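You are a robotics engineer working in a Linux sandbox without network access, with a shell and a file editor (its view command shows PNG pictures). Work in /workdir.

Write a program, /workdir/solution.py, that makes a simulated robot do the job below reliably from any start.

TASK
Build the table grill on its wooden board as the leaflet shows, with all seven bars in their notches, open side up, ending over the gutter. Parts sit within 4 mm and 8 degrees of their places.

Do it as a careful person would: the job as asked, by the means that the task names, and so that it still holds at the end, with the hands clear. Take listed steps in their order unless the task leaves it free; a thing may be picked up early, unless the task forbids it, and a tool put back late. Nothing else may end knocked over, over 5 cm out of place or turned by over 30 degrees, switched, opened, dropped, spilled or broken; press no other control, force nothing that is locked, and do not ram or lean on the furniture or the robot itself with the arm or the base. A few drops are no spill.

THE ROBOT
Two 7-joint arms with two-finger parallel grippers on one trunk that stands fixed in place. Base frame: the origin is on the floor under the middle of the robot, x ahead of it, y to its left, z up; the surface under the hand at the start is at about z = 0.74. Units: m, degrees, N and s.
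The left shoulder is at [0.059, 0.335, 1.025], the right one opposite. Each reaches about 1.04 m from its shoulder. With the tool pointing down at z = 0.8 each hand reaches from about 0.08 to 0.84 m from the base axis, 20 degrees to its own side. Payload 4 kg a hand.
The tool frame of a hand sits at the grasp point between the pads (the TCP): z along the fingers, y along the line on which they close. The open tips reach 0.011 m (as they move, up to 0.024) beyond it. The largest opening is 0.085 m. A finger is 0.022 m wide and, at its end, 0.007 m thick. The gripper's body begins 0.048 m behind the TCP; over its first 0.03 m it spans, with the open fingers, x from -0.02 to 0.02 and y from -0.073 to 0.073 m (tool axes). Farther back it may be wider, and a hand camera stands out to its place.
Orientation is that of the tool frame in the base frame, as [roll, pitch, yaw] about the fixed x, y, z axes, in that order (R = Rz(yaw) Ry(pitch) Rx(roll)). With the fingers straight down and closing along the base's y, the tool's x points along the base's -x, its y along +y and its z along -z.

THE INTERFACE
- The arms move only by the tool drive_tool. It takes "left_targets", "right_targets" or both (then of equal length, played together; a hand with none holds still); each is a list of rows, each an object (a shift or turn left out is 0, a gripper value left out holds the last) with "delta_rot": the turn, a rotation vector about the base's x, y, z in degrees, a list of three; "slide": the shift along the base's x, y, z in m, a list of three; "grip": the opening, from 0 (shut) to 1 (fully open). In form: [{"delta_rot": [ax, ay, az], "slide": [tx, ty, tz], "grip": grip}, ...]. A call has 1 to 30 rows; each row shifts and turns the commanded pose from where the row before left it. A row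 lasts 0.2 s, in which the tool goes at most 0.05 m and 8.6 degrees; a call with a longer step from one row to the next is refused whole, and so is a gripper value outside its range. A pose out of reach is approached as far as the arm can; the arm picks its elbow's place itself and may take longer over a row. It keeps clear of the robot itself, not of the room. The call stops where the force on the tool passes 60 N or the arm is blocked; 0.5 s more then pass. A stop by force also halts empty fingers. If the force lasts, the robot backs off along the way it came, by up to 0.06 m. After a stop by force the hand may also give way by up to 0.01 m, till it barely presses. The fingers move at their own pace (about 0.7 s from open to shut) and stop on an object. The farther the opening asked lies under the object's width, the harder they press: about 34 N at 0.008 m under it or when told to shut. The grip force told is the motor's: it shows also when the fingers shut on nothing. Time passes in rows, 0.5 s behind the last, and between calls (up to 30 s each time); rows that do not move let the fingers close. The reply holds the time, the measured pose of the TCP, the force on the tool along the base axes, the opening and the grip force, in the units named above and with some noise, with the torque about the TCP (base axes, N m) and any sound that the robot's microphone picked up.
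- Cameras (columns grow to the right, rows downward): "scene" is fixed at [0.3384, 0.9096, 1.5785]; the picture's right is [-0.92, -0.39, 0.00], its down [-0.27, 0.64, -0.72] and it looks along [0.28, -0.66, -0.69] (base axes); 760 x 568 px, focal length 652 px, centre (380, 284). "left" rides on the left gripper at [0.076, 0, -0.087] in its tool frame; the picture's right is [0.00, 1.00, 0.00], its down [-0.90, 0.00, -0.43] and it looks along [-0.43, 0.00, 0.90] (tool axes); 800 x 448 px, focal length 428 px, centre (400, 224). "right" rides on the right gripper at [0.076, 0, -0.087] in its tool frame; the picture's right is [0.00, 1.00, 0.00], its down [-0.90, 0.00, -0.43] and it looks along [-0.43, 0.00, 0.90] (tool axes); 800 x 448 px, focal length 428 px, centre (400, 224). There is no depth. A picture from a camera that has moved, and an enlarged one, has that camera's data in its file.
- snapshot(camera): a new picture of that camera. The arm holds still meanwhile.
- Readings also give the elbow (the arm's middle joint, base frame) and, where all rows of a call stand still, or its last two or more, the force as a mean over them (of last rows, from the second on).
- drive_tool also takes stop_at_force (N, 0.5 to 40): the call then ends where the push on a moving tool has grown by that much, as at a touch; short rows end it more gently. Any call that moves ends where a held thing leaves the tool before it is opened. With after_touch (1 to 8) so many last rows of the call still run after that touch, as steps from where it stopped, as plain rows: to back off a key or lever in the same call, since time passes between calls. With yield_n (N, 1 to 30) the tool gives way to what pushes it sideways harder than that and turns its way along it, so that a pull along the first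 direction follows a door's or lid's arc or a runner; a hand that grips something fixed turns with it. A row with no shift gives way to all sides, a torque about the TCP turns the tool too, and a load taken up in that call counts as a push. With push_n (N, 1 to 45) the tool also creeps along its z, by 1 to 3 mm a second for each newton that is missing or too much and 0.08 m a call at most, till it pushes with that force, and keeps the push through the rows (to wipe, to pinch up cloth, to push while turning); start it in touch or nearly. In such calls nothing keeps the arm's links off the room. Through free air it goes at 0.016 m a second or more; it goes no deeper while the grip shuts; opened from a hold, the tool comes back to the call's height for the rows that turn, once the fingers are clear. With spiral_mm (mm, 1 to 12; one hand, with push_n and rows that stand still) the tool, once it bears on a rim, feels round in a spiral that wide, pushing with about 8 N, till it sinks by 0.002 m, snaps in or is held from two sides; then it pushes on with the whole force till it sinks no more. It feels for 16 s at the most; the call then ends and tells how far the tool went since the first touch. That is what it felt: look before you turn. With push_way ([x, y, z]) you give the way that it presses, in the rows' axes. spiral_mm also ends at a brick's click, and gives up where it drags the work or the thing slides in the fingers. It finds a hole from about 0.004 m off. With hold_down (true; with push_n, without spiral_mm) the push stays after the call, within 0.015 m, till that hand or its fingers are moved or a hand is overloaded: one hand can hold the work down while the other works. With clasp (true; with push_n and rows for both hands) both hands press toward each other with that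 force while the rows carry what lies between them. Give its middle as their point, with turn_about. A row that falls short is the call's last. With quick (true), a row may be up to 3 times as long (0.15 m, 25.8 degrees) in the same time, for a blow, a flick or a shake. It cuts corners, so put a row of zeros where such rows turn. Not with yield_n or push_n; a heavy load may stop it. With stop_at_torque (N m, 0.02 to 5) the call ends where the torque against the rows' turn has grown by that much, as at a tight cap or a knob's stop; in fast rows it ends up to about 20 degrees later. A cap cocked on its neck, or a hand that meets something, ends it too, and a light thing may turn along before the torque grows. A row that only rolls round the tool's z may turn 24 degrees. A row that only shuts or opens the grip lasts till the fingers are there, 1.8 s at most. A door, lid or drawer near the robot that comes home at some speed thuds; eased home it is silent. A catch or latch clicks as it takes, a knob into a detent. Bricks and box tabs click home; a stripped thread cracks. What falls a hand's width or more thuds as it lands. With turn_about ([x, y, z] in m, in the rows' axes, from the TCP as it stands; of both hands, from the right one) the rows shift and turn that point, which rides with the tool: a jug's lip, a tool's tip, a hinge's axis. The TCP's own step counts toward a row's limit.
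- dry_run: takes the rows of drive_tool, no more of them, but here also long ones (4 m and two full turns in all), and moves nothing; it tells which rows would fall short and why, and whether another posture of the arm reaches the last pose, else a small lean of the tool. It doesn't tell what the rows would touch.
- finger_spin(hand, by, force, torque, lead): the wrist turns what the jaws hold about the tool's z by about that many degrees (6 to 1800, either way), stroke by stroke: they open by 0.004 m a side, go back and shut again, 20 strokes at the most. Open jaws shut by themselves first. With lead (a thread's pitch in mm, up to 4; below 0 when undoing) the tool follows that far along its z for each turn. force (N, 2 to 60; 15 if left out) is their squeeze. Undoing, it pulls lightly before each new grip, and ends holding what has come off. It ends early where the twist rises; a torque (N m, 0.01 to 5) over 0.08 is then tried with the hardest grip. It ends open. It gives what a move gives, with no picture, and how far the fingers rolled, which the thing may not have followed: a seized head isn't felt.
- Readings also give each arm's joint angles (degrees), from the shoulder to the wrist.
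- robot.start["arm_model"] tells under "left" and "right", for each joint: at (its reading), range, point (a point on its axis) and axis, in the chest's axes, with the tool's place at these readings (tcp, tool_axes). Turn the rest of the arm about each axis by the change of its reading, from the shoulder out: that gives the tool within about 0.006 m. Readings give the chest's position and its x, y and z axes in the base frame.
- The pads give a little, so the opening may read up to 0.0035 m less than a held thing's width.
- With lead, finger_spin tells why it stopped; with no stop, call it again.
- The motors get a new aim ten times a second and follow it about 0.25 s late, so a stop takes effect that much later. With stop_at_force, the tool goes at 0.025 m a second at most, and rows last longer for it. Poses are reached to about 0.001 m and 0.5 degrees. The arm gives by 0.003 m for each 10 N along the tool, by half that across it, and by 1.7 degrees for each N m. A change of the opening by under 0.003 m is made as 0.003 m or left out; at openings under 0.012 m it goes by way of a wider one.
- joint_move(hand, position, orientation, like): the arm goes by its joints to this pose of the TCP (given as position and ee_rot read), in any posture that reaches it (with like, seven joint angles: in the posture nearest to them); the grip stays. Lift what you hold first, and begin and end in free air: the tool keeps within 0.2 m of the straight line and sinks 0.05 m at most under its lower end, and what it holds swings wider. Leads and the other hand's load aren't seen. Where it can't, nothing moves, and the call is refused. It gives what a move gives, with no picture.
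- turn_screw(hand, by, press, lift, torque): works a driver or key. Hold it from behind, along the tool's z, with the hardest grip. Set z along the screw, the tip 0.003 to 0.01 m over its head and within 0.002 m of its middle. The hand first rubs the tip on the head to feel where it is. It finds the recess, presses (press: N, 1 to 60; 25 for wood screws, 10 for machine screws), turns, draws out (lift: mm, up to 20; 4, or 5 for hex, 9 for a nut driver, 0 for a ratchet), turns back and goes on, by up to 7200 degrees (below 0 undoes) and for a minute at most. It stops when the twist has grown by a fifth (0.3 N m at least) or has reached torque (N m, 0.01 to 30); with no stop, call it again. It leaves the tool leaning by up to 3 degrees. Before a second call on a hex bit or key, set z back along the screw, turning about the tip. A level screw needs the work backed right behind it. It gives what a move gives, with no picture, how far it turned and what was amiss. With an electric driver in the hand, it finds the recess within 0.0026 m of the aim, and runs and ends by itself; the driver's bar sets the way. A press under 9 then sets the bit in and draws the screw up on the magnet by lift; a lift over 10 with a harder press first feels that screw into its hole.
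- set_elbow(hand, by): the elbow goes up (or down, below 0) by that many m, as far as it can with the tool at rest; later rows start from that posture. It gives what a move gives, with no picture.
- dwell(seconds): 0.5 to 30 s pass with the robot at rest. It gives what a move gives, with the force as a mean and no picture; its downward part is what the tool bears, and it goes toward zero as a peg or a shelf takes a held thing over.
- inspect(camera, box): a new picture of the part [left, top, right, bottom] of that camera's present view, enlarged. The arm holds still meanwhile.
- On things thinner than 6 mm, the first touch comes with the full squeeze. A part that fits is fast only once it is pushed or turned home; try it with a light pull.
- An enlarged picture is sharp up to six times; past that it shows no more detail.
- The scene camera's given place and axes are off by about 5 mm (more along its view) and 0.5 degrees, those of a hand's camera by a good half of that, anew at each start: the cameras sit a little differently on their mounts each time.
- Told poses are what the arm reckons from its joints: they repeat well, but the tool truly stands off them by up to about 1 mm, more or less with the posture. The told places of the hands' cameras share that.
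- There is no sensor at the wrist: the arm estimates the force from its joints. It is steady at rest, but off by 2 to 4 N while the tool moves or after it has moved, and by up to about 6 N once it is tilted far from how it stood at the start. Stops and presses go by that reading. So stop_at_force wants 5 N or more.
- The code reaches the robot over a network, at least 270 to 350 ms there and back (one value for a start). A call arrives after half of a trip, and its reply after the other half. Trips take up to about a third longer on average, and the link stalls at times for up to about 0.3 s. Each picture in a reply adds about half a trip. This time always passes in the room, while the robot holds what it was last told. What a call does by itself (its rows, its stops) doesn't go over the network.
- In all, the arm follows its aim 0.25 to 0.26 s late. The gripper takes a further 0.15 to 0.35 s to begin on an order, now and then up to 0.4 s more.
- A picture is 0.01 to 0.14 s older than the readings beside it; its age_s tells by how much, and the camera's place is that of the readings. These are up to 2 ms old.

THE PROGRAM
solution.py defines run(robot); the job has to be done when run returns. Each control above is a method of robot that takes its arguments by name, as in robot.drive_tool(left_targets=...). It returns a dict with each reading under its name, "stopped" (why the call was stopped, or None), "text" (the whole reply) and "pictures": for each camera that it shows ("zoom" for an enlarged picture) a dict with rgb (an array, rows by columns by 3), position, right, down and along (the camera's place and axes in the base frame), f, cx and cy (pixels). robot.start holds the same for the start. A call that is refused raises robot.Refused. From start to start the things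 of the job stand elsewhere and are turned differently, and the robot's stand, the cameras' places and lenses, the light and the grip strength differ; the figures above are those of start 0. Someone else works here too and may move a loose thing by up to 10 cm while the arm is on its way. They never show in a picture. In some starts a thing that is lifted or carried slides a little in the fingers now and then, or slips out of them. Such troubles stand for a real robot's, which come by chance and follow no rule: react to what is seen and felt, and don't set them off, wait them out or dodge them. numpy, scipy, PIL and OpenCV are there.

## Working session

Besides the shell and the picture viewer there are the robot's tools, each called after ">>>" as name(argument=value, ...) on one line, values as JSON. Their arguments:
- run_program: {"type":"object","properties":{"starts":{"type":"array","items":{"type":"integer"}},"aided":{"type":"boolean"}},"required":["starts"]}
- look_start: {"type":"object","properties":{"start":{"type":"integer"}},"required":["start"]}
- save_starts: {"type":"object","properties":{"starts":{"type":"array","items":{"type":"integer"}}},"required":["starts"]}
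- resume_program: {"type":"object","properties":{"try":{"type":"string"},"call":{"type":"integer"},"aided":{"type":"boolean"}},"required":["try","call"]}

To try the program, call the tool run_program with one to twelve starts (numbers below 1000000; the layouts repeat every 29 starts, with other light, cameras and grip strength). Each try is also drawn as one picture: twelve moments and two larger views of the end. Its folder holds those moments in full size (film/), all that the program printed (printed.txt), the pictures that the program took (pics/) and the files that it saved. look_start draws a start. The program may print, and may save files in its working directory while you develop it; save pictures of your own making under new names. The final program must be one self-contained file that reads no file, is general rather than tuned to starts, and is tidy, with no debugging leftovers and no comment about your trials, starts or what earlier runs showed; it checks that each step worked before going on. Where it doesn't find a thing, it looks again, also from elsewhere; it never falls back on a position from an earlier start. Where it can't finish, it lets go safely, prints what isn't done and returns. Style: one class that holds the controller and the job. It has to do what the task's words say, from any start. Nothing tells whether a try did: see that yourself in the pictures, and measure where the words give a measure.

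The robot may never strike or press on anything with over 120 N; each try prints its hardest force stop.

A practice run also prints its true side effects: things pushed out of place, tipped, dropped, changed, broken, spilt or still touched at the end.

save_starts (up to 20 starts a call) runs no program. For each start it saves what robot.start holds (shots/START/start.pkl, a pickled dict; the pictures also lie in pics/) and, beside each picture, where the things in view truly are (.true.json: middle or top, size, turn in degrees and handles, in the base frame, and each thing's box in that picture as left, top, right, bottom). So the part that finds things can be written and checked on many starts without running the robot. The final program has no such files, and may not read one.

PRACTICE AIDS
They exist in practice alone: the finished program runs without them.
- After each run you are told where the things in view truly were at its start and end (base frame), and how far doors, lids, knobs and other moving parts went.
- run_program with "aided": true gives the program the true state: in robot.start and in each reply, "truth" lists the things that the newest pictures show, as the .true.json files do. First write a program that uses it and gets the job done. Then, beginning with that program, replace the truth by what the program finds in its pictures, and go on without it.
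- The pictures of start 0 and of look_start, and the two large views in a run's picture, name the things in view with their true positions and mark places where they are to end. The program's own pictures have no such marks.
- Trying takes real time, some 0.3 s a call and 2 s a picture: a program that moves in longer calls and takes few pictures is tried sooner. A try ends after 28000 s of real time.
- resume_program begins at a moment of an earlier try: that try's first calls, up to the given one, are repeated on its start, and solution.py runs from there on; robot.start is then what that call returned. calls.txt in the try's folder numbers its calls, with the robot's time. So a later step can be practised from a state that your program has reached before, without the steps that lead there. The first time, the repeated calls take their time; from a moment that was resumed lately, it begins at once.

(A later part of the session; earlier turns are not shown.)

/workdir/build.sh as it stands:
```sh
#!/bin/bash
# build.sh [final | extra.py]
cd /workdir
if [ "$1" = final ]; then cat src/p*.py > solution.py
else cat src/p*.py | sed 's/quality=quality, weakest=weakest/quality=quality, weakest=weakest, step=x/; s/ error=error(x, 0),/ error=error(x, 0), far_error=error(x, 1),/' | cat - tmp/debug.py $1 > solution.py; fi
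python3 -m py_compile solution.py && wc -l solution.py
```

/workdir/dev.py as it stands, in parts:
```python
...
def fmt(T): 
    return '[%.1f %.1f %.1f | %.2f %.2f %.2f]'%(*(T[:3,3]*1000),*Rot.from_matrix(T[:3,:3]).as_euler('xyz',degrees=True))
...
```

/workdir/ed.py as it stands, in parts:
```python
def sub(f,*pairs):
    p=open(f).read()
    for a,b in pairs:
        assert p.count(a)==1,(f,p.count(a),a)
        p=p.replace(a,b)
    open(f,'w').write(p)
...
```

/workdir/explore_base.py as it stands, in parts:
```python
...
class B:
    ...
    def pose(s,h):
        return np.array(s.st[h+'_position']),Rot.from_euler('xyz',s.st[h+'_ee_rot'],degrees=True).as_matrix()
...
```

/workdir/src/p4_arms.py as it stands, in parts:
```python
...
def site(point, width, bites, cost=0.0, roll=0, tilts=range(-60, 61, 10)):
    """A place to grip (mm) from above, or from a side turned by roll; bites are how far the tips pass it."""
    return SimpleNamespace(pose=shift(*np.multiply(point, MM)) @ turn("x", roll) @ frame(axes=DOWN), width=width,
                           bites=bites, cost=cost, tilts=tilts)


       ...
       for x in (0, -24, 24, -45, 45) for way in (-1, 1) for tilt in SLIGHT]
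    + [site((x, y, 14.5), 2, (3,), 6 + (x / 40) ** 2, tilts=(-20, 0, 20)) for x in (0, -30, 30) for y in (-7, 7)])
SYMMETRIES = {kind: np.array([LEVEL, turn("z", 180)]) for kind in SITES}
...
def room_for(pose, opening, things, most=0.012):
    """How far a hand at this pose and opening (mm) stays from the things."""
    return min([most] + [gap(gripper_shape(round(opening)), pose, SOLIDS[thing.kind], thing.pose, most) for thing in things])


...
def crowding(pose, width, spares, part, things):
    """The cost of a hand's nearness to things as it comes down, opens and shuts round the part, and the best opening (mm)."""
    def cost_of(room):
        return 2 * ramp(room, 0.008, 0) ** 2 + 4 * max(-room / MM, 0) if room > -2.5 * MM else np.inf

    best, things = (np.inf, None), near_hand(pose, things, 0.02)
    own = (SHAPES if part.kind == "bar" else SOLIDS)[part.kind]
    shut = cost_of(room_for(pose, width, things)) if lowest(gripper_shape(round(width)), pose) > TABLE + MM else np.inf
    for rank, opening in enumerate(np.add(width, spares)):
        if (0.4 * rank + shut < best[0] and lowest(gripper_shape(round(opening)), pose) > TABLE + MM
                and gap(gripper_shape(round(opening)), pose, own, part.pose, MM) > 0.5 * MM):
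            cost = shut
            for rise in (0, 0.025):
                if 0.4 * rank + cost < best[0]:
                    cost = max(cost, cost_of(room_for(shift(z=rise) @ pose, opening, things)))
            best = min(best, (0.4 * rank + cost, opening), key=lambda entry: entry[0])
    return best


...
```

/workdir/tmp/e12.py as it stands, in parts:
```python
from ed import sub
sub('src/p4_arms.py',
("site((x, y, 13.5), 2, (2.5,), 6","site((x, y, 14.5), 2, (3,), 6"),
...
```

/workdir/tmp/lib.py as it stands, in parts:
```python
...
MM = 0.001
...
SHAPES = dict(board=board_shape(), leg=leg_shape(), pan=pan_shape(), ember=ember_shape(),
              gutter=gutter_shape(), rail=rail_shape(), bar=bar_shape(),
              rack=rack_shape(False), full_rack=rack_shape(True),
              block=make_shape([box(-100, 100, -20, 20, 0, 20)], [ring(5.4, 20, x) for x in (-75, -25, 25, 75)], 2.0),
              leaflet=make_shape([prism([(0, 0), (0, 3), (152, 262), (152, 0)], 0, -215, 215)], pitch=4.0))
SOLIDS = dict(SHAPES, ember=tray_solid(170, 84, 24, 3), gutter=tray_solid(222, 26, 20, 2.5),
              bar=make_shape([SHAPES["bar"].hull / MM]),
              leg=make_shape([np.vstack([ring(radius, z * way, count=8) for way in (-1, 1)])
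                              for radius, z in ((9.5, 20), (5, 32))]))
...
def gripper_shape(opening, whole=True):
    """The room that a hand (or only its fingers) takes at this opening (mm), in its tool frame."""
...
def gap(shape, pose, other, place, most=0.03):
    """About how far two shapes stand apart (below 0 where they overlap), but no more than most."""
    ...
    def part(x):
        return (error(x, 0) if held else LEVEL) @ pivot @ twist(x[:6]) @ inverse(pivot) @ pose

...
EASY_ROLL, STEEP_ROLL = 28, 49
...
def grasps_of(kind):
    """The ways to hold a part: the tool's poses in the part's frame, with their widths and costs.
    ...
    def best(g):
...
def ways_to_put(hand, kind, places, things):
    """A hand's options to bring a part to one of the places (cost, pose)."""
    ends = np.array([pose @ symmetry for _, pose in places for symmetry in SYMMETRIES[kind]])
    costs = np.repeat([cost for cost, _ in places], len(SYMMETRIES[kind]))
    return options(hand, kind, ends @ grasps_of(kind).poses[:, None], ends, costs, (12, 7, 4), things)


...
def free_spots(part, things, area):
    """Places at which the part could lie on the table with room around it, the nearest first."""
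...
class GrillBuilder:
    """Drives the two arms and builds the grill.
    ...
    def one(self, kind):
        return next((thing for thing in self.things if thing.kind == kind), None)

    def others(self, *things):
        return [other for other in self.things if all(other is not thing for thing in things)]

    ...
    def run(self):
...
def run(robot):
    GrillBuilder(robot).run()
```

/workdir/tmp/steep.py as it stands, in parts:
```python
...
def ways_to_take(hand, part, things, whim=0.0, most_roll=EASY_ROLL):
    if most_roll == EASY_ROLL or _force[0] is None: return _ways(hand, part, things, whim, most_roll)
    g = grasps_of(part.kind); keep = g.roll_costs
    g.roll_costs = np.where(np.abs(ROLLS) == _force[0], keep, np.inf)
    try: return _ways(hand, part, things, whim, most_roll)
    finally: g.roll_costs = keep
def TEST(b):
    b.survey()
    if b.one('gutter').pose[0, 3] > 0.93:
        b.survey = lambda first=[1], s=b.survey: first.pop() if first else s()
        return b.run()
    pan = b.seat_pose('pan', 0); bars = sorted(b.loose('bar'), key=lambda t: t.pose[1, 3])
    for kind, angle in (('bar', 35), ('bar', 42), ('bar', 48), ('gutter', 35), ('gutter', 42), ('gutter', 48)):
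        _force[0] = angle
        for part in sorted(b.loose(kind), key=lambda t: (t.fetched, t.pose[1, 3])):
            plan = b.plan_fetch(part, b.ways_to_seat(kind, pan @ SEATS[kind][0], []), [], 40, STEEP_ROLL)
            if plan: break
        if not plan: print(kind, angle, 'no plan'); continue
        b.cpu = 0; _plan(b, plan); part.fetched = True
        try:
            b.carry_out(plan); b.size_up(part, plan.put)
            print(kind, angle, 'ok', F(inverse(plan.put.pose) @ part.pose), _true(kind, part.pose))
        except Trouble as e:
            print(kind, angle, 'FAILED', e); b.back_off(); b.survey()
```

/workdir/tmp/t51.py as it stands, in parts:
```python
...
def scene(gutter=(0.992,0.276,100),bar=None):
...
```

>>> run_program(starts=[52,81,110,44,48,50], aided=true)

```text
start 52: the program ran to its end; ended at 23 s after 15 calls; force stops 0; side effects: none; picture: runs/026_start52/film.png
truly, at the start (base frame, m): wooden grill board middle [0.7, 0.049, 0.752], turned -94.0 degrees; steel grill leg middle [0.837, 0.029, 0.772], turned 37.0 degrees; steel grill leg middle [0.508, 0.05, 0.772], turned 115.0 degrees; steel grill leg middle [0.534, 0.192, 0.772], turned -23.0 degrees; steel grill leg middle [0.527, -0.087, 0.772], turned 95.0 degrees; black fire pan middle [0.746, 0.383, 0.78], turned 85.0 degrees; brown ember pan middle [0.563, 0.336, 0.752], turned -84.0 degrees; brass grease gutter middle [0.992, 0.276, 0.75], turned 100.0 degrees; notched rail middle [0.781, -0.271, 0.765], turned -72.0 degrees; notched rail middle [0.827, -0.257, 0.765], turned -72.0 degrees; steel channel bar middle [0.613, -0.131, 0.748], turned -87.0 degrees; steel channel bar middle [0.603, -0.168, 0.748], turned -88.0 degrees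; steel channel bar middle [0.628, -0.223, 0.748], turned -93.0 degrees; steel channel bar middle [0.601, -0.267, 0.748], turned -91.0 degrees; steel channel bar middle [0.629, -0.316, 0.748], turned -95.0 degrees; steel channel bar middle [0.64, -0.491, 0.748], turned -101.0 degrees
truly, at the end (base frame, m): wooden grill board middle [0.7, 0.049, 0.752], turned -94.0 degrees; steel grill leg middle [0.837, 0.029, 0.772], turned 37.0 degrees; steel grill leg middle [0.508, 0.05, 0.772], turned 115.0 degrees; steel grill leg middle [0.534, 0.192, 0.772], turned -23.0 degrees; steel grill leg middle [0.527, -0.087, 0.772], turned 95.0 degrees; black fire pan middle [0.746, 0.383, 0.78], turned 85.0 degrees; brown ember pan middle [0.563, 0.336, 0.752], turned -84.0 degrees; brass grease gutter middle [0.992, 0.276, 0.75], turned 100.0 degrees; notched rail middle [0.781, -0.271, 0.765], turned -72.0 degrees; notched rail middle [0.827, -0.257, 0.765], turned -72.0 degrees; steel channel bar middle [0.613, -0.131, 0.748], turned -87.0 degrees; steel channel bar middle [0.603, -0.168, 0.748], turned -88.0 degrees; steel channel bar middle [0.628, -0.223, 0.748], turned -93.0 degrees; steel channel bar middle [0.601, -0.267, 0.748], turned -91.0 degrees; steel channel bar middle [0.629, -0.316, 0.748], turned -95.0 degrees; steel channel bar middle [0.64, -0.491, 0.748], turned -101.0 degrees
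Traceback (most recent call last):
  File "solution.py", line 1811, in run
    self.carry_out(self.choose(self.to_do()[0]))
                   ~~~~~~~~~~~^^^^^^^^^^^^^^^^^
  File "solution.py", line 1885, in g
    if before: before(self, *a, **k)
               ~~~~~~^^^^^^^^^^^^^^^
  File "solution.py", line 1908, in <lambda>
    _wrap('choose', _plan, lambda s, kind: pickle.dump({k: v for k, v in vars(s).items() if k not in ('robot', 'state')}, open('c%04d.pkl' % s.state['clock'], 'wb')))
                                           ~~~~~~~~~~~^^^^^^^^^^^^^^^^^^^^^^^^^^^^^^^^^^^^^^^^^^^^^^^^^^^^^^^^^^^^^^^^^^^^^^^^^^^^^^^^^^^^^^^^^^^^^^^^^^^^^^^^^^^^^^^
AttributeError: Can't get local object 'TEST.<locals>.<lambda>'
end 21.3 seated 0

start 81: the program ran to its end; ended at 22 s after 15 calls; force stops 0; side effects: none; picture: runs/026_start81/film.png
truly, at the start (base frame, m): wooden grill board middle [0.7, 0.049, 0.752], turned -94.0 degrees; steel grill leg middle [0.837, 0.029, 0.772], turned 37.0 degrees; steel grill leg middle [0.508, 0.05, 0.772], turned 115.0 degrees; steel grill leg middle [0.534, 0.192, 0.772], turned -23.0 degrees; steel grill leg middle [0.527, -0.087, 0.772], turned 95.0 degrees; black fire pan middle [0.746, 0.383, 0.78], turned 85.0 degrees; brown ember pan middle [0.563, 0.336, 0.752], turned -84.0 degrees; brass grease gutter middle [0.992, 0.276, 0.75], turned 100.0 degrees; notched rail middle [0.781, -0.271, 0.765], turned -72.0 degrees; notched rail middle [0.827, -0.257, 0.765], turned -72.0 degrees; steel channel bar middle [0.613, -0.131, 0.748], turned -87.0 degrees; steel channel bar middle [0.603, -0.168, 0.748], turned -88.0 degrees; steel channel bar middle [0.628, -0.223, 0.748], turned -93.0 degrees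; steel channel bar middle [0.601, -0.267, 0.748], turned -91.0 degrees; steel channel bar middle [0.629, -0.316, 0.748], turned -95.0 degrees; steel channel bar middle [0.64, -0.491, 0.748], turned -101.0 degrees
truly, at the end (base frame, m): wooden grill board middle [0.7, 0.049, 0.752], turned -94.0 degrees; steel grill leg middle [0.837, 0.029, 0.772], turned 37.0 degrees; steel grill leg middle [0.508, 0.05, 0.772], turned 115.0 degrees; steel grill leg middle [0.534, 0.192, 0.772], turned -23.0 degrees; steel grill leg middle [0.527, -0.087, 0.772], turned 95.0 degrees; black fire pan middle [0.746, 0.383, 0.78], turned 85.0 degrees; brown ember pan middle [0.563, 0.336, 0.752], turned -84.0 degrees; brass grease gutter middle [0.992, 0.276, 0.75], turned 100.0 degrees; notched rail middle [0.781, -0.271, 0.765], turned -72.0 degrees; notched rail middle [0.827, -0.257, 0.765], turned -72.0 degrees; steel channel bar middle [0.613, -0.131, 0.748], turned -87.0 degrees; steel channel bar middle [0.603, -0.168, 0.748], turned -88.0 degrees; steel channel bar middle [0.628, -0.223, 0.748], turned -93.0 degrees; steel channel bar middle [0.601, -0.267, 0.748], turned -91.0 degrees; steel channel bar middle [0.629, -0.316, 0.748], turned -95.0 degrees; steel channel bar middle [0.64, -0.491, 0.748], turned -101.0 degrees
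Traceback (most recent call last):
  File "solution.py", line 1811, in run
    self.carry_out(self.choose(self.to_do()[0]))
                   ~~~~~~~~~~~^^^^^^^^^^^^^^^^^
  File "solution.py", line 1885, in g
    if before: before(self, *a, **k)
               ~~~~~~^^^^^^^^^^^^^^^
  File "solution.py", line 1908, in <lambda>
    _wrap('choose', _plan, lambda s, kind: pickle.dump({k: v for k, v in vars(s).items() if k not in ('robot', 'state')}, open('c%04d.pkl' % s.state['clock'], 'wb')))
                                           ~~~~~~~~~~~^^^^^^^^^^^^^^^^^^^^^^^^^^^^^^^^^^^^^^^^^^^^^^^^^^^^^^^^^^^^^^^^^^^^^^^^^^^^^^^^^^^^^^^^^^^^^^^^^^^^^^^^^^^^^^^
AttributeError: Can't get local object 'TEST.<locals>.<lambda>'
end 21.0 seated 0

start 110: the program ran to its end; ended at 24 s after 15 calls; force stops 0; side effects: none; picture: runs/026_start110/film.png
truly, at the start (base frame, m): wooden grill board middle [0.7, 0.049, 0.752], turned -94.0 degrees; steel grill leg middle [0.837, 0.029, 0.772], turned 37.0 degrees; steel grill leg middle [0.508, 0.05, 0.772], turned 115.0 degrees; steel grill leg middle [0.534, 0.192, 0.772], turned -23.0 degrees; steel grill leg middle [0.527, -0.087, 0.772], turned 95.0 degrees; black fire pan middle [0.746, 0.383, 0.78], turned 85.0 degrees; brown ember pan middle [0.563, 0.336, 0.752], turned -84.0 degrees; brass grease gutter middle [0.992, 0.276, 0.75], turned 100.0 degrees; notched rail middle [0.781, -0.271, 0.765], turned -72.0 degrees; notched rail middle [0.827, -0.257, 0.765], turned -72.0 degrees; steel channel bar middle [0.613, -0.131, 0.748], turned -87.0 degrees; steel channel bar middle [0.603, -0.168, 0.748], turned -88.0 degrees; steel channel bar middle [0.628, -0.223, 0.748], turned -93.0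 degrees; steel channel bar middle [0.601, -0.267, 0.748], turned -91.0 degrees; steel channel bar middle [0.629, -0.316, 0.748], turned -95.0 degrees; steel channel bar middle [0.64, -0.491, 0.748], turned -101.0 degrees
truly, at the end (base frame, m): wooden grill board middle [0.7, 0.049, 0.752], turned -94.0 degrees; steel grill leg middle [0.837, 0.029, 0.772], turned 37.0 degrees; steel grill leg middle [0.508, 0.05, 0.772], turned 115.0 degrees; steel grill leg middle [0.534, 0.192, 0.772], turned -23.0 degrees; steel grill leg middle [0.527, -0.087, 0.772], turned 95.0 degrees; black fire pan middle [0.746, 0.383, 0.78], turned 85.0 degrees; brown ember pan middle [0.563, 0.336, 0.752], turned -84.0 degrees; brass grease gutter middle [0.992, 0.276, 0.75], turned 100.0 degrees; notched rail middle [0.781, -0.271, 0.765], turned -72.0 degrees; notched rail middle [0.827, -0.257, 0.765], turned -72.0 degrees; steel channel bar middle [0.613, -0.131, 0.748], turned -87.0 degrees; steel channel bar middle [0.603, -0.168, 0.748], turned -88.0 degrees; steel channel bar middle [0.628, -0.223, 0.748], turned -93.0 degrees; steel channel bar middle [0.601, -0.267, 0.748], turned -91.0 degrees; steel channel bar middle [0.629, -0.316, 0.748], turned -95.0 degrees; steel channel bar middle [0.64, -0.491, 0.748], turned -101.0 degrees
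Traceback (most recent call last):
  File "solution.py", line 1811, in run
    self.carry_out(self.choose(self.to_do()[0]))
                   ~~~~~~~~~~~^^^^^^^^^^^^^^^^^
  File "solution.py", line 1885, in g
    if before: before(self, *a, **k)
               ~~~~~~^^^^^^^^^^^^^^^
  File "solution.py", line 1908, in <lambda>
    _wrap('choose', _plan, lambda s, kind: pickle.dump({k: v for k, v in vars(s).items() if k not in ('robot', 'state')}, open('c%04d.pkl' % s.state['clock'], 'wb')))
                                           ~~~~~~~~~~~^^^^^^^^^^^^^^^^^^^^^^^^^^^^^^^^^^^^^^^^^^^^^^^^^^^^^^^^^^^^^^^^^^^^^^^^^^^^^^^^^^^^^^^^^^^^^^^^^^^^^^^^^^^^^^^
AttributeError: Can't get local object 'TEST.<locals>.<lambda>'
end 22.8 seated 0

start 44: the program ran to its end; ended at 226 s after 86 calls; force stops 0; side effects: none; picture: runs/026_start44/film.png
truly, at the start (base frame, m): wooden grill board middle [0.615, 0.15, 0.752], turned -90.0 degrees; steel grill leg middle [0.593, 0.39, 0.772], turned -152.0 degrees; steel grill leg middle [0.496, 0.149, 0.757], turned 65.0 degrees; steel grill leg middle [0.483, 0.377, 0.772], turned -159.0 degrees; steel grill leg middle [0.51, -0.136, 0.772], turned 42.0 degrees; black fire pan middle [0.719, 0.48, 0.78], turned -90.0 degrees; brown ember pan middle [0.482, 0.505, 0.752], turned -91.0 degrees; brass grease gutter middle [0.771, 0.202, 0.75], turned -87.0 degrees; notched rail middle [0.674, -0.178, 0.765], turned -93.0 degrees; notched rail middle [0.722, -0.181, 0.765], turned -93.0 degrees; steel channel bar middle [0.508, -0.211, 0.748], turned 85.0 degrees; steel channel bar middle [0.547, -0.077, 0.748], turned -88.0 degrees; steel channel bar middle [0.87, -0.116, 0.748], turned 169.0 degrees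; steel channel bar middle [0.433, -0.084, 0.748], turned -1.0 degrees; steel channel bar middle [0.631, -0.385, 0.748], turned 97.0 degrees; steel channel bar middle [0.547, -0.254, 0.748], turned -92.0 degrees
truly, at the end (base frame, m): wooden grill board middle [0.615, 0.15, 0.752], turned -90.0 degrees; steel grill leg middle [0.593, 0.39, 0.772], turned -152.0 degrees; steel grill leg middle [0.496, 0.149, 0.757], turned 65.0 degrees; steel grill leg middle [0.483, 0.377, 0.772], turned -159.0 degrees; steel grill leg middle [0.51, -0.136, 0.772], turned 42.0 degrees; black fire pan middle [0.719, 0.48, 0.78], turned -90.0 degrees; brown ember pan middle [0.482, 0.505, 0.752], turned -91.0 degrees; brass grease gutter middle [0.751, 0.202, 0.75], turned -90.0 degrees; notched rail middle [0.674, -0.178, 0.765], turned -93.0 degrees; notched rail middle [0.722, -0.181, 0.765], turned -93.0 degrees; steel channel bar middle [0.508, -0.211, 0.748], turned 85.0 degrees; steel channel bar middle [0.547, -0.077, 0.748], turned -88.0 degrees; steel channel bar middle [0.87, -0.116, 0.748], turned 169.0 degrees; steel channel bar middle [0.433, -0.084, 0.748], turned -1.0 degrees; steel channel bar middle [0.621, -0.49, 0.748], turned 90.0 degrees; steel channel bar middle [0.547, -0.254, 0.748], turned -92.0 degrees
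bar 35 ok [-1.4 1.8 0.0|0.0 0.0 0.2] TRUE(-0 2 0 h0)
111 TROUBLE drive the fingers are empty
bar 42 FAILED the fingers are empty
bar 48 no plan
gutter 35 ok [-0.4 0.9 0.0|0.0 0.0 0.2] TRUE(0 2 0 h0)
gutter 42 no plan
gutter 48 no plan
end 225.1 seated 0

start 48: the program ran to its end; ended at 208 s after 85 calls; force stops 0; side effects: none; picture: runs/026_start48/film.png
truly, at the start (base frame, m): wooden grill board middle [0.621, 0.062, 0.752], turned -97.0 degrees; steel grill leg middle [0.47, 0.266, 0.772], turned 73.0 degrees; steel grill leg middle [0.451, 0.218, 0.772], turned -170.0 degrees; steel grill leg middle [0.449, -0.139, 0.772], turned -88.0 degrees; steel grill leg middle [0.41, -0.203, 0.772], turned 12.0 degrees; black fire pan middle [0.677, 0.432, 0.78], turned -98.0 degrees; brown ember pan middle [0.497, 0.402, 0.752], turned -92.0 degrees; brass grease gutter middle [0.765, 0.053, 0.75], turned -87.0 degrees; notched rail middle [0.71, -0.302, 0.765], turned -74.0 degrees; notched rail middle [0.756, -0.288, 0.765], turned -74.0 degrees; steel channel bar middle [0.565, -0.116, 0.748], turned -96.0 degrees; steel channel bar middle [0.565, -0.171, 0.748], turned 98.0 degrees; steel channel bar middle [0.541, -0.217, 0.748], turned -89.0 degrees; steel channel bar middle [0.516, -0.26, 0.748], turned -94.0 degrees; steel channel bar middle [0.545, -0.305, 0.748], turned -89.0 degrees; steel channel bar middle [0.506, -0.346, 0.748], turned -88.0 degrees
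truly, at the end (base frame, m): wooden grill board middle [0.621, 0.062, 0.752], turned -97.0 degrees; steel grill leg middle [0.47, 0.266, 0.772], turned 73.0 degrees; steel grill leg middle [0.451, 0.218, 0.772], turned -170.0 degrees; steel grill leg middle [0.449, -0.139, 0.772], turned -88.0 degrees; steel grill leg middle [0.41, -0.203, 0.772], turned 12.0 degrees; black fire pan middle [0.677, 0.432, 0.78], turned -98.0 degrees; brown ember pan middle [0.497, 0.402, 0.752], turned -92.0 degrees; brass grease gutter middle [0.751, -0.02, 0.75], turned -105.0 degrees; notched rail middle [0.71, -0.302, 0.765], turned -74.0 degrees; notched rail middle [0.756, -0.288, 0.765], turned -74.0 degrees; steel channel bar middle [0.565, -0.116, 0.748], turned -96.0 degrees; steel channel bar middle [0.565, -0.171, 0.748], turned 98.0 degrees; steel channel bar middle [0.541, -0.217, 0.748], turned -89.0 degrees; steel channel bar middle [0.516, -0.26, 0.748], turned -94.0 degrees; steel channel bar middle [0.545, -0.305, 0.748], turned -89.0 degrees; steel channel bar middle [0.506, -0.336, 0.748], turned -89.0 degrees
bar 35 ok [-0.4 0.5 0.0|0.0 0.0 0.1] TRUE(-44 143 0 h0)
102 TROUBLE drive the fingers are empty
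bar 42 FAILED the fingers are empty
bar 48 no plan
gutter 35 ok [-0.5 1.2 0.0|0.0 0.0 0.5] TRUE(-0 -0 0 h0)
gutter 42 no plan
gutter 48 no plan
end 207.0 seated 0

start 50: the program ran to its end; ended at 273 s after 110 calls; force stops 0; side effects: none; picture: runs/026_start50/film.png
truly, at the start (base frame, m): wooden grill board middle [0.609, 0.016, 0.752], turned -90.0 degrees; steel grill leg middle [0.453, 0.159, 0.772], turned -36.0 degrees; steel grill leg middle [0.42, -0.182, 0.772], turned -77.0 degrees; steel grill leg middle [0.415, 0.071, 0.772], turned -84.0 degrees; steel grill leg middle [0.437, -0.136, 0.772], turned 55.0 degrees; black fire pan middle [0.702, 0.318, 0.78], turned -94.0 degrees; brown ember pan middle [0.509, 0.328, 0.752], turned -68.0 degrees; brass grease gutter middle [0.773, -0.011, 0.75], turned 91.0 degrees; notched rail middle [0.752, -0.276, 0.765], turned -85.0 degrees; notched rail middle [0.8, -0.271, 0.765], turned -85.0 degrees; steel channel bar middle [0.608, -0.153, 0.748], turned -90.0 degrees; steel channel bar middle [0.574, -0.194, 0.748], turned 95.0 degrees; steel channel bar middle [0.513, -0.254, 0.748], turned -97.0 degrees; steel channel bar middle [0.494, -0.309, 0.748], turned -89.0 degrees; steel channel bar middle [0.523, -0.359, 0.748], turned -85.0 degrees; steel channel bar middle [0.531, -0.406, 0.748], turned -94.0 degrees
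truly, at the end (base frame, m): wooden grill board middle [0.609, 0.016, 0.752], turned -90.0 degrees; steel grill leg middle [0.42, -0.182, 0.772], turned -77.0 degrees; steel grill leg middle [0.415, 0.071, 0.772], turned -84.0 degrees; steel grill leg middle [0.437, -0.136, 0.772], turned 55.0 degrees; black fire pan middle [0.702, 0.318, 0.78], turned -94.0 degrees; brown ember pan middle [0.509, 0.328, 0.752], turned -68.0 degrees; brass grease gutter middle [0.752, 0.01, 0.75], turned -90.0 degrees; notched rail middle [0.752, -0.276, 0.765], turned -85.0 degrees; notched rail middle [0.8, -0.271, 0.765], turned -85.0 degrees; steel channel bar middle [0.608, -0.153, 0.748], turned -90.0 degrees; steel channel bar middle [0.574, -0.194, 0.748], turned 95.0 degrees; steel channel bar middle [0.513, -0.254, 0.748], turned -97.0 degrees; steel channel bar middle [0.494, -0.309, 0.748], turned -89.0 degrees; steel channel bar middle [0.523, -0.359, 0.748], turned -85.0 degrees; steel channel bar middle [0.531, -0.406, 0.748], turned -94.0 degrees; steel channel bar middle [0.73, -0.551, 0.748], turned 119.0 degrees
64 TROUBLE drive the fingers are empty
bar 35 FAILED the fingers are empty
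135 TROUBLE drive the fingers are empty
bar 42 FAILED the fingers are empty
bar 48 no plan
gutter 35 ok [-1.9 0.4 0.0|0.0 0.0 0.0] TRUE(2 -2 0 h0)
gutter 42 no plan
gutter 48 no plan
end 272.1 seated 0
```

```bash
cd /workdir; cat > tmp/e13.py <<'E'
from ed import sub
sub('src/p4_arms.py',("site((x, y, 14.5), 2, (3,), 6 +","site((x, y, 14.5), 2, (5.4, 4), 14 +"))
sub('tmp/steep.py',("""    if b.one('gutter').pose[0, 3] > 0.93:
        b.survey = lambda first=[1], s=b.survey: first.pop() if first else s()
        return b.run()
""","""    if b.one('gutter').pose[0, 3] > 0.93:
        GrillBuilder.survey = lambda b, first=[1], s=GrillBuilder.survey: first.pop() if first else s(b)
        return b.run()
"""),("(('bar', 35), ('bar', 42), ('bar', 48), ('gutter', 35), ('gutter', 42), ('gutter', 48))","(('bar', 35), ('bar', 35), ('bar', 35), ('bar', 42), ('bar', 42), ('ember', 35))"))
E
PYTHONPATH=. python3 tmp/e13.py; ./py tmp/t51.py | grep ^bar; ./build.sh tmp/steep.py
```

```text
bar (0.9, -0.45, 80) no bar can be found and reached 19.2s
bar (0.93, -0.45, 80) no bar can be found and reached 11.3s
bar (0.96, -0.45, 85) no bar can be found and reached 11.5s
bar (0.98, -0.45, 85) no bar can be found and reached 11.3s
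bar (0.96, -0.45, 45) no bar can be found and reached 19.7s
1967 solution.py
```

```bash
cd /workdir; cat > tmp/t52.py <<'E'
from dev import *
from t51 import scene
b=scene(bar=(.93,-.45,80)); part=b.things[-1]; th=b.others(part); G=grasps_of('bar')
T=ways_to_take('right',part,th,0,STEEP_ROLL); spot=next(free_spots(part,th,b.area)); P=ways_to_put('right','bar',[(0,spot)],th)
for g in range(len(G.widths)):
    if G.widths[g]==2 and np.isfinite(T.floors[g]) and abs(G.poses[g][0,3])<.001: print(g,fmt(G.poses[g]),'%.1f %.1f %.1f'%(T.floors[g],T.best(g).cost,P.best(g).cost),getattr(T.best(g),'opening',None))
E
./py tmp/t52.py
```

```text
1696 [0.0 -7.0 33.4 | 180.00 0.00 180.00] 14.4 14.8 inf 15
1697 [0.0 -7.0 34.8 | 180.00 0.00 180.00] 14.5 14.9 inf 15
1702 [0.0 -7.0 33.4 | 180.00 0.00 0.00] 14.5 14.9 inf 15
1703 [0.0 -7.0 34.8 | 180.00 0.00 0.00] 14.7 15.1 inf 15
1708 [0.0 7.0 33.4 | 180.00 0.00 180.00] 14.5 14.9 inf 15
1709 [0.0 7.0 34.8 | 180.00 0.00 180.00] 14.7 15.1 inf 15
1714 [0.0 7.0 33.4 | 180.00 0.00 0.00] 14.4 14.8 inf 15
1715 [0.0 7.0 34.8 | 180.00 0.00 0.00] 14.5 14.9 inf 15
```

```bash
cd /workdir; cat > tmp/e14.py <<'E'
from ed import sub
sub('src/p4_arms.py',
("""    own = (SHAPES if part.kind == "bar" else SOLIDS)[part.kind]
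""","""    in_channel = part.kind == "bar" and width < 3
"""),
("and gap(gripper_shape(round(opening)), pose, own, part.pose, MM) > 0.5 * MM):","and (in_channel or room_for(pose, opening, [part], MM) > 0.5 * MM)):"))
E
PYTHONPATH=. python3 tmp/e14.py; ./py tmp/t51.py | grep ^bar; ./build.sh tmp/steep.py
```

```text
bar (0.9, -0.45, 80) cost 19.5 seat None right [886.1 -447.6 772.0 | 158.00 0.00 80.00] w 2 22 roll 22 put right [720.0 -450.0 740.0 | 0.00 0.00 0.00] 6.1s
bar (0.93, -0.45, 80) cost 21.8 seat None right [912.4 -446.9 770.0 | 145.00 0.00 80.00] w 2 15 roll 35 put right [620.0 -450.0 740.0 | 0.00 0.00 0.00] 5.6s
bar (0.96, -0.45, 85) cost 22.4 seat None right [942.2 -448.4 770.0 | 145.00 0.00 85.00] w 2 15 roll 35 put right [620.0 -450.0 740.0 | 0.00 0.00 0.00] 5.6s
bar (0.98, -0.45, 85) cost 23.9 seat None right [959.5 -448.2 769.6 | 138.00 0.00 85.00] w 2 15 roll 42 put right [620.0 -450.0 740.0 | 0.00 0.00 180.00] 5.7s
bar (0.96, -0.45, 45) cost 23.5 seat None right [923.6 -465.1 770.3 | -151.53 17.74 -125.62] w 2 7 roll -27 put right [620.0 -450.0 740.0 | 0.00 0.00 180.00] 13.5s
1967 solution.py
```

```bash
cd /workdir; cat > tmp/e15.py <<'E'
from ed import sub
sub('src/p4_arms.py',
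("and (in_channel or room_for(","and (opening > 12 if in_channel else room_for("),
("14 + (x / 40) ** 2, tilts=(-20, 0, 20)) for x in (0, -30, 30) for y in (-7, 7)])","14 + (x / 40) ** 2, tilts=(0,)) for x in (0, -30, 30) for y in (-7, 7)])"))
E
PYTHONPATH=. python3 tmp/e15.py; ./py tmp/t51.py | grep ^bar | cut -c1-130; ./build.sh tmp/steep.py
```

```text
bar (0.9, -0.45, 80) cost 19.5 seat None right [886.1 -447.6 772.0 | 158.00 0.00 80.00] w 2 22 roll 22 put right [720.0 -450.0 740
bar (0.93, -0.45, 80) cost 21.8 seat None right [912.4 -446.9 770.0 | 145.00 0.00 80.00] w 2 15 roll 35 put right [620.0 -450.0 74
bar (0.96, -0.45, 85) cost 22.4 seat None right [942.2 -448.4 770.0 | 145.00 0.00 85.00] w 2 15 roll 35 put right [620.0 -450.0 74
bar (0.98, -0.45, 85) cost 23.9 seat None right [959.5 -448.2 769.6 | 138.00 0.00 85.00] w 2 15 roll 42 put right [620.0 -450.0 74
bar (0.96, -0.45, 45) cost 25.0 seat None right [924.2 -456.7 769.6 | 138.00 0.00 45.00] w 2 15 roll 42 put right [620.0 -450.0 74
1967 solution.py
```

>>> run_program(starts=[52,81,110,44,50], aided=true)

```text
start 52: the program ran to its end; ended at 1331 s after 653 calls; force stops 0; side effects: none; picture: runs/027_start52/film.png
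truly, at the start (base frame, m): wooden grill board middle [0.7, 0.049, 0.752], turned -94.0 degrees; steel grill leg middle [0.837, 0.029, 0.772], turned 37.0 degrees; steel grill leg middle [0.508, 0.05, 0.772], turned 115.0 degrees; steel grill leg middle [0.534, 0.192, 0.772], turned -23.0 degrees; steel grill leg middle [0.527, -0.087, 0.772], turned 95.0 degrees; black fire pan middle [0.746, 0.383, 0.78], turned 85.0 degrees; brown ember pan middle [0.563, 0.336, 0.752], turned -84.0 degrees; brass grease gutter middle [0.992, 0.276, 0.75], turned 100.0 degrees; notched rail middle [0.781, -0.271, 0.765], turned -72.0 degrees; notched rail middle [0.827, -0.257, 0.765], turned -72.0 degrees; steel channel bar middle [0.613, -0.131, 0.748], turned -87.0 degrees; steel channel bar middle [0.603, -0.168, 0.748], turned -88.0 degrees; steel channel bar middle [0.628, -0.223, 0.748], turned -93.0 degrees; steel channel bar middle [0.601, -0.267, 0.748], turned -91.0 degrees; steel channel bar middle [0.629, -0.316, 0.748], turned -95.0 degrees; steel channel bar middle [0.64, -0.491, 0.748], turned -101.0 degrees
truly, at the end (base frame, m): wooden grill board middle [0.7, 0.049, 0.752], turned -94.0 degrees; steel grill leg middle [0.634, -0.052, 0.784], turned 126.0 degrees; steel grill leg middle [0.754, -0.059, 0.784], turned 1.0 degrees; black fire pan middle [0.685, 0.051, 0.844], turned -94.0 degrees; brown ember pan middle [0.702, 0.049, 0.819], turned -94.0 degrees; brass grease gutter middle [0.607, 0.056, 0.841], turned -94.0 degrees; notched rail middle [0.75, 0.047, 0.851], turned 86.0 degrees; notched rail middle [0.654, 0.053, 0.851], turned 86.0 degrees; steel channel bar middle [0.7, 0.15, 0.868], turned -94.0 degrees; steel channel bar middle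 [0.697, 0.116, 0.868], turned -94.0 degrees; steel channel bar middle [0.692, 0.018, 0.868], turned -94.0 degrees; steel channel bar middle [0.693, 0.051, 0.868], turned 86.0 degrees; steel channel bar middle [0.696, 0.083, 0.868], turned 86.0 degrees; steel channel bar middle [0.686, -0.048, 0.868], turned -94.0 degrees; steel channel bar middle [0.688, -0.015, 0.868], turned -94.0 degrees; pine rail rest middle [0.804, -0.264, 0.75], turned -72.0 degrees
288 TROUBLE drive the fingers are empty
509 TROUBLE drive the fingers are empty
675 TROUBLE place the gutter does not go into its seat
1211 TROUBLE drive the fingers are empty
end 1331.1 seated 16

start 81: the program ran to its end; ended at 990 s after 490 calls; force stops 0; side effects: none; picture: runs/027_start81/film.png
truly, at the start (base frame, m): wooden grill board middle [0.7, 0.049, 0.752], turned -94.0 degrees; steel grill leg middle [0.837, 0.029, 0.772], turned 37.0 degrees; steel grill leg middle [0.508, 0.05, 0.772], turned 115.0 degrees; steel grill leg middle [0.534, 0.192, 0.772], turned -23.0 degrees; steel grill leg middle [0.527, -0.087, 0.772], turned 95.0 degrees; black fire pan middle [0.746, 0.383, 0.78], turned 85.0 degrees; brown ember pan middle [0.563, 0.336, 0.752], turned -84.0 degrees; brass grease gutter middle [0.992, 0.276, 0.75], turned 100.0 degrees; notched rail middle [0.781, -0.271, 0.765], turned -72.0 degrees; notched rail middle [0.827, -0.257, 0.765], turned -72.0 degrees; steel channel bar middle [0.613, -0.131, 0.748], turned -87.0 degrees; steel channel bar middle [0.603, -0.168, 0.748], turned -88.0 degrees; steel channel bar middle [0.628, -0.223, 0.748], turned -93.0 degrees; steel channel bar middle [0.601, -0.267, 0.748], turned -91.0 degrees; steel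 channel bar middle [0.629, -0.316, 0.748], turned -95.0 degrees; steel channel bar middle [0.64, -0.491, 0.748], turned -101.0 degrees
truly, at the end (base frame, m): wooden grill board middle [0.7, 0.049, 0.752], turned -94.0 degrees; steel grill leg middle [0.635, -0.052, 0.784], turned 127.0 degrees; steel grill leg middle [0.647, 0.158, 0.784], turned -11.0 degrees; steel grill leg middle [0.754, -0.06, 0.784], turned 1.0 degrees; black fire pan middle [0.685, 0.05, 0.844], turned -94.0 degrees; brown ember pan middle [0.701, 0.049, 0.819], turned -93.0 degrees; brass grease gutter middle [0.607, 0.055, 0.841], turned -94.0 degrees; notched rail middle [0.75, 0.046, 0.851], turned 86.0 degrees; notched rail middle [0.654, 0.052, 0.851], turned 86.0 degrees; steel channel bar middle [0.699, 0.148, 0.868], turned -94.0 degrees; steel channel bar middle [0.696, 0.115, 0.868], turned -93.0 degrees; steel channel bar middle [0.691, 0.017, 0.868], turned -93.0 degrees; steel channel bar middle [0.693, 0.05, 0.868], turned 86.0 degrees; steel channel bar middle [0.695, 0.082, 0.868], turned 87.0 degrees; steel channel bar middle [0.687, -0.049, 0.868], turned -94.0 degrees; steel channel bar middle [0.689, -0.016, 0.868], turned -94.0 degrees
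617 TROUBLE drive the fingers are empty
end 989.4 seated 16

start 110: the program ran to its end; ended at 1030 s after 478 calls; force stops 0; side effects: none; picture: runs/027_start110/film.png
truly, at the start (base frame, m): wooden grill board middle [0.7, 0.049, 0.752], turned -94.0 degrees; steel grill leg middle [0.837, 0.029, 0.772], turned 37.0 degrees; steel grill leg middle [0.508, 0.05, 0.772], turned 115.0 degrees; steel grill leg middle [0.534, 0.192, 0.772], turned -23.0 degrees; steel grill leg middle [0.527, -0.087, 0.772], turned 95.0 degrees; black fire pan middle [0.746, 0.383, 0.78], turned 85.0 degrees; brown ember pan middle [0.563, 0.336, 0.752], turned -84.0 degrees; brass grease gutter middle [0.992, 0.276, 0.75], turned 100.0 degrees; notched rail middle [0.781, -0.271, 0.765], turned -72.0 degrees; notched rail middle [0.827, -0.257, 0.765], turned -72.0 degrees; steel channel bar middle [0.613, -0.131, 0.748], turned -87.0 degrees; steel channel bar middle [0.603, -0.168, 0.748], turned -88.0 degrees; steel channel bar middle [0.628, -0.223, 0.748], turned -93.0 degrees; steel channel bar middle [0.601, -0.267, 0.748], turned -91.0 degrees; steel channel bar middle [0.629, -0.316, 0.748], turned -95.0 degrees; steel channel bar middle [0.64, -0.491, 0.748], turned -101.0 degrees
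truly, at the end (base frame, m): wooden grill board middle [0.7, 0.049, 0.752], turned -93.0 degrees; steel grill leg middle [0.634, -0.052, 0.784], turned 127.0 degrees; steel grill leg middle [0.754, -0.059, 0.784], turned 1.0 degrees; black fire pan middle [0.685, 0.051, 0.844], turned -93.0 degrees; brown ember pan middle [0.701, 0.05, 0.819], turned -93.0 degrees; brass grease gutter middle [0.607, 0.054, 0.841], turned -93.0 degrees; notched rail middle [0.75, 0.047, 0.851], turned 87.0 degrees; notched rail middle [0.653, 0.053, 0.851], turned 87.0 degrees; steel channel bar middle [0.699, 0.149, 0.868], turned -93.0 degrees; steel channel bar middle [0.687, -0.048, 0.868], turned -94.0 degrees; steel channel bar middle [0.691, 0.018, 0.868], turned -93.0 degrees; steel channel bar middle [0.692, 0.051, 0.868], turned 87.0 degrees; steel channel bar middle [0.697, 0.117, 0.868], turned 87.0 degrees; steel channel bar middle [0.689, -0.015, 0.868], turned -93.0 degrees; steel channel bar middle [0.695, 0.083, 0.868], turned 87.0 degrees; pine rail rest middle [0.803, -0.264, 0.75], turned -72.0 degrees
630 TROUBLE drive the fingers are empty
end 1029.3 seated 16

start 44: the program ran to its end; ended at 390 s after 156 calls; force stops 0; side effects: none; picture: runs/027_start44/film.png
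truly, at the start (base frame, m): wooden grill board middle [0.615, 0.15, 0.752], turned -90.0 degrees; steel grill leg middle [0.593, 0.39, 0.772], turned -152.0 degrees; steel grill leg middle [0.496, 0.149, 0.757], turned 65.0 degrees; steel grill leg middle [0.483, 0.377, 0.772], turned -159.0 degrees; steel grill leg middle [0.51, -0.136, 0.772], turned 42.0 degrees; black fire pan middle [0.719, 0.48, 0.78], turned -90.0 degrees; brown ember pan middle [0.482, 0.505, 0.752], turned -91.0 degrees; brass grease gutter middle [0.771, 0.202, 0.75], turned -87.0 degrees; notched rail middle [0.674, -0.178, 0.765], turned -93.0 degrees; notched rail middle [0.722, -0.181, 0.765], turned -93.0 degrees; steel channel bar middle [0.508, -0.211, 0.748], turned 85.0 degrees; steel channel bar middle [0.547, -0.077, 0.748], turned -88.0 degrees; steel channel bar middle [0.87, -0.116, 0.748], turned 169.0 degrees; steel channel bar middle [0.433, -0.084, 0.748], turned -1.0 degrees; steel channel bar middle [0.631, -0.385, 0.748], turned 97.0 degrees; steel channel bar middle [0.547, -0.254, 0.748], turned -92.0 degrees
truly, at the end (base frame, m): wooden grill board middle [0.615, 0.15, 0.752], turned -90.0 degrees; steel grill leg middle [0.593, 0.39, 0.772], turned -152.0 degrees; steel grill leg middle [0.496, 0.149, 0.757], turned 65.0 degrees; steel grill leg middle [0.483, 0.377, 0.772], turned -159.0 degrees; steel grill leg middle [0.51, -0.136, 0.772], turned 42.0 degrees; black fire pan middle [0.719, 0.48, 0.78], turned -90.0 degrees; brown ember pan middle [0.49, 0.521, 0.752], turned -90.0 degrees; brass grease gutter middle [0.771, 0.202, 0.75], turned -87.0 degrees; notched rail middle [0.674, -0.178, 0.765], turned -93.0 degrees; notched rail middle [0.722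, -0.181, 0.765], turned -93.0 degrees; steel channel bar middle [0.561, -0.03, 0.748], turned 90.0 degrees; steel channel bar middle [0.547, -0.091, 0.748], turned -91.0 degrees; steel channel bar middle [0.584, -0.079, 0.764], turned 174.0 degrees; steel channel bar middle [0.433, -0.084, 0.748], turned -1.0 degrees; steel channel bar middle [0.62, -0.479, 0.748], turned 90.0 degrees; steel channel bar middle [0.551, -0.169, 0.748], turned -90.0 degrees
bar 35 ok [-0.1 0.6 0.0|0.0 0.0 -0.2] TRUE(0 0 0 h0)
bar 35 ok [1.0 0.4 0.0|0.0 0.0 0.0] TRUE(-31 -109 0 h0)
bar 35 ok [0.8 0.9 0.0|0.0 0.0 0.2] TRUE(0 0 0 h0)
bar 42 ok [-0.8 0.6 0.0|0.0 0.0 0.1] TRUE(0 1 0 h0)
293 TROUBLE drive the fingers are empty
bar 42 FAILED the fingers are empty
ember 35 ok [-0.4 -1.0 0.0|0.0 0.0 -0.3] TRUE(-1 1 0 h0)
end 389.1 seated 0

start 50: the program ran to its end; ended at 251 s after 124 calls; force stops 0; side effects: none; picture: runs/027_start50/film.png
truly, at the start (base frame, m): wooden grill board middle [0.609, 0.016, 0.752], turned -90.0 degrees; steel grill leg middle [0.453, 0.159, 0.772], turned -36.0 degrees; steel grill leg middle [0.42, -0.182, 0.772], turned -77.0 degrees; steel grill leg middle [0.415, 0.071, 0.772], turned -84.0 degrees; steel grill leg middle [0.437, -0.136, 0.772], turned 55.0 degrees; black fire pan middle [0.702, 0.318, 0.78], turned -94.0 degrees; brown ember pan middle [0.509, 0.328, 0.752], turned -68.0 degrees; brass grease gutter middle [0.773, -0.011, 0.75], turned 91.0 degrees; notched rail middle [0.752, -0.276, 0.765], turned -85.0 degrees; notched rail middle [0.8, -0.271, 0.765], turned -85.0 degrees; steel channel bar middle [0.608, -0.153, 0.748], turned -90.0 degrees; steel channel bar middle [0.574, -0.194, 0.748], turned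 95.0 degrees; steel channel bar middle [0.513, -0.254, 0.748], turned -97.0 degrees; steel channel bar middle [0.494, -0.309, 0.748], turned -89.0 degrees; steel channel bar middle [0.523, -0.359, 0.748], turned -85.0 degrees; steel channel bar middle [0.531, -0.406, 0.748], turned -94.0 degrees
truly, at the end (base frame, m): wooden grill board middle [0.609, 0.016, 0.752], turned -90.0 degrees; steel grill leg middle [0.453, 0.159, 0.772], turned -36.0 degrees; steel grill leg middle [0.42, -0.182, 0.772], turned -77.0 degrees; steel grill leg middle [0.415, 0.071, 0.772], turned -84.0 degrees; steel grill leg middle [0.437, -0.136, 0.772], turned 55.0 degrees; black fire pan middle [0.702, 0.318, 0.78], turned -94.0 degrees; brown ember pan middle [0.51, 0.33, 0.752], turned -90.0 degrees; brass grease gutter middle [0.773, -0.011, 0.75], turned 91.0 degrees; notched rail middle [0.752, -0.276, 0.765], turned -85.0 degrees; notched rail middle [0.8, -0.271, 0.765], turned -85.0 degrees; steel channel bar middle [0.608, -0.153, 0.748], turned -90.0 degrees; steel channel bar middle [0.574, -0.194, 0.748], turned 95.0 degrees; steel channel bar middle [0.521, -0.26, 0.748], turned -90.0 degrees; steel channel bar middle [0.511, -0.321, 0.748], turned -90.0 degrees; steel channel bar middle [0.53, -0.371, 0.748], turned -91.0 degrees; steel channel bar middle [0.531, -0.43, 0.748], turned -91.0 degrees
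bar 35 ok [-1.3 0.2 0.0|0.0 0.0 -0.2] TRUE(-90 114 0 h0)
bar 35 ok [0.2 1.3 0.0|0.0 0.0 -0.5] TRUE(1 -1 0 h0)
bar 35 ok [-0.6 -0.4 0.0|0.0 0.0 -0.5] TRUE(1 -1 0 h0)
bar 42 ok [-0.1 -0.2 0.0|0.0 0.0 -0.2] TRUE(1 -1 0 h0)
bar 42 ok [1.1 0.2 0.0|0.0 0.0 -0.2] TRUE(-0 -0 0 h0)
ember 35 ok [0.4 0.7 0.0|0.0 0.0 -0.0] TRUE(-1 0 0 h0)
end 250.6 seated 0
```

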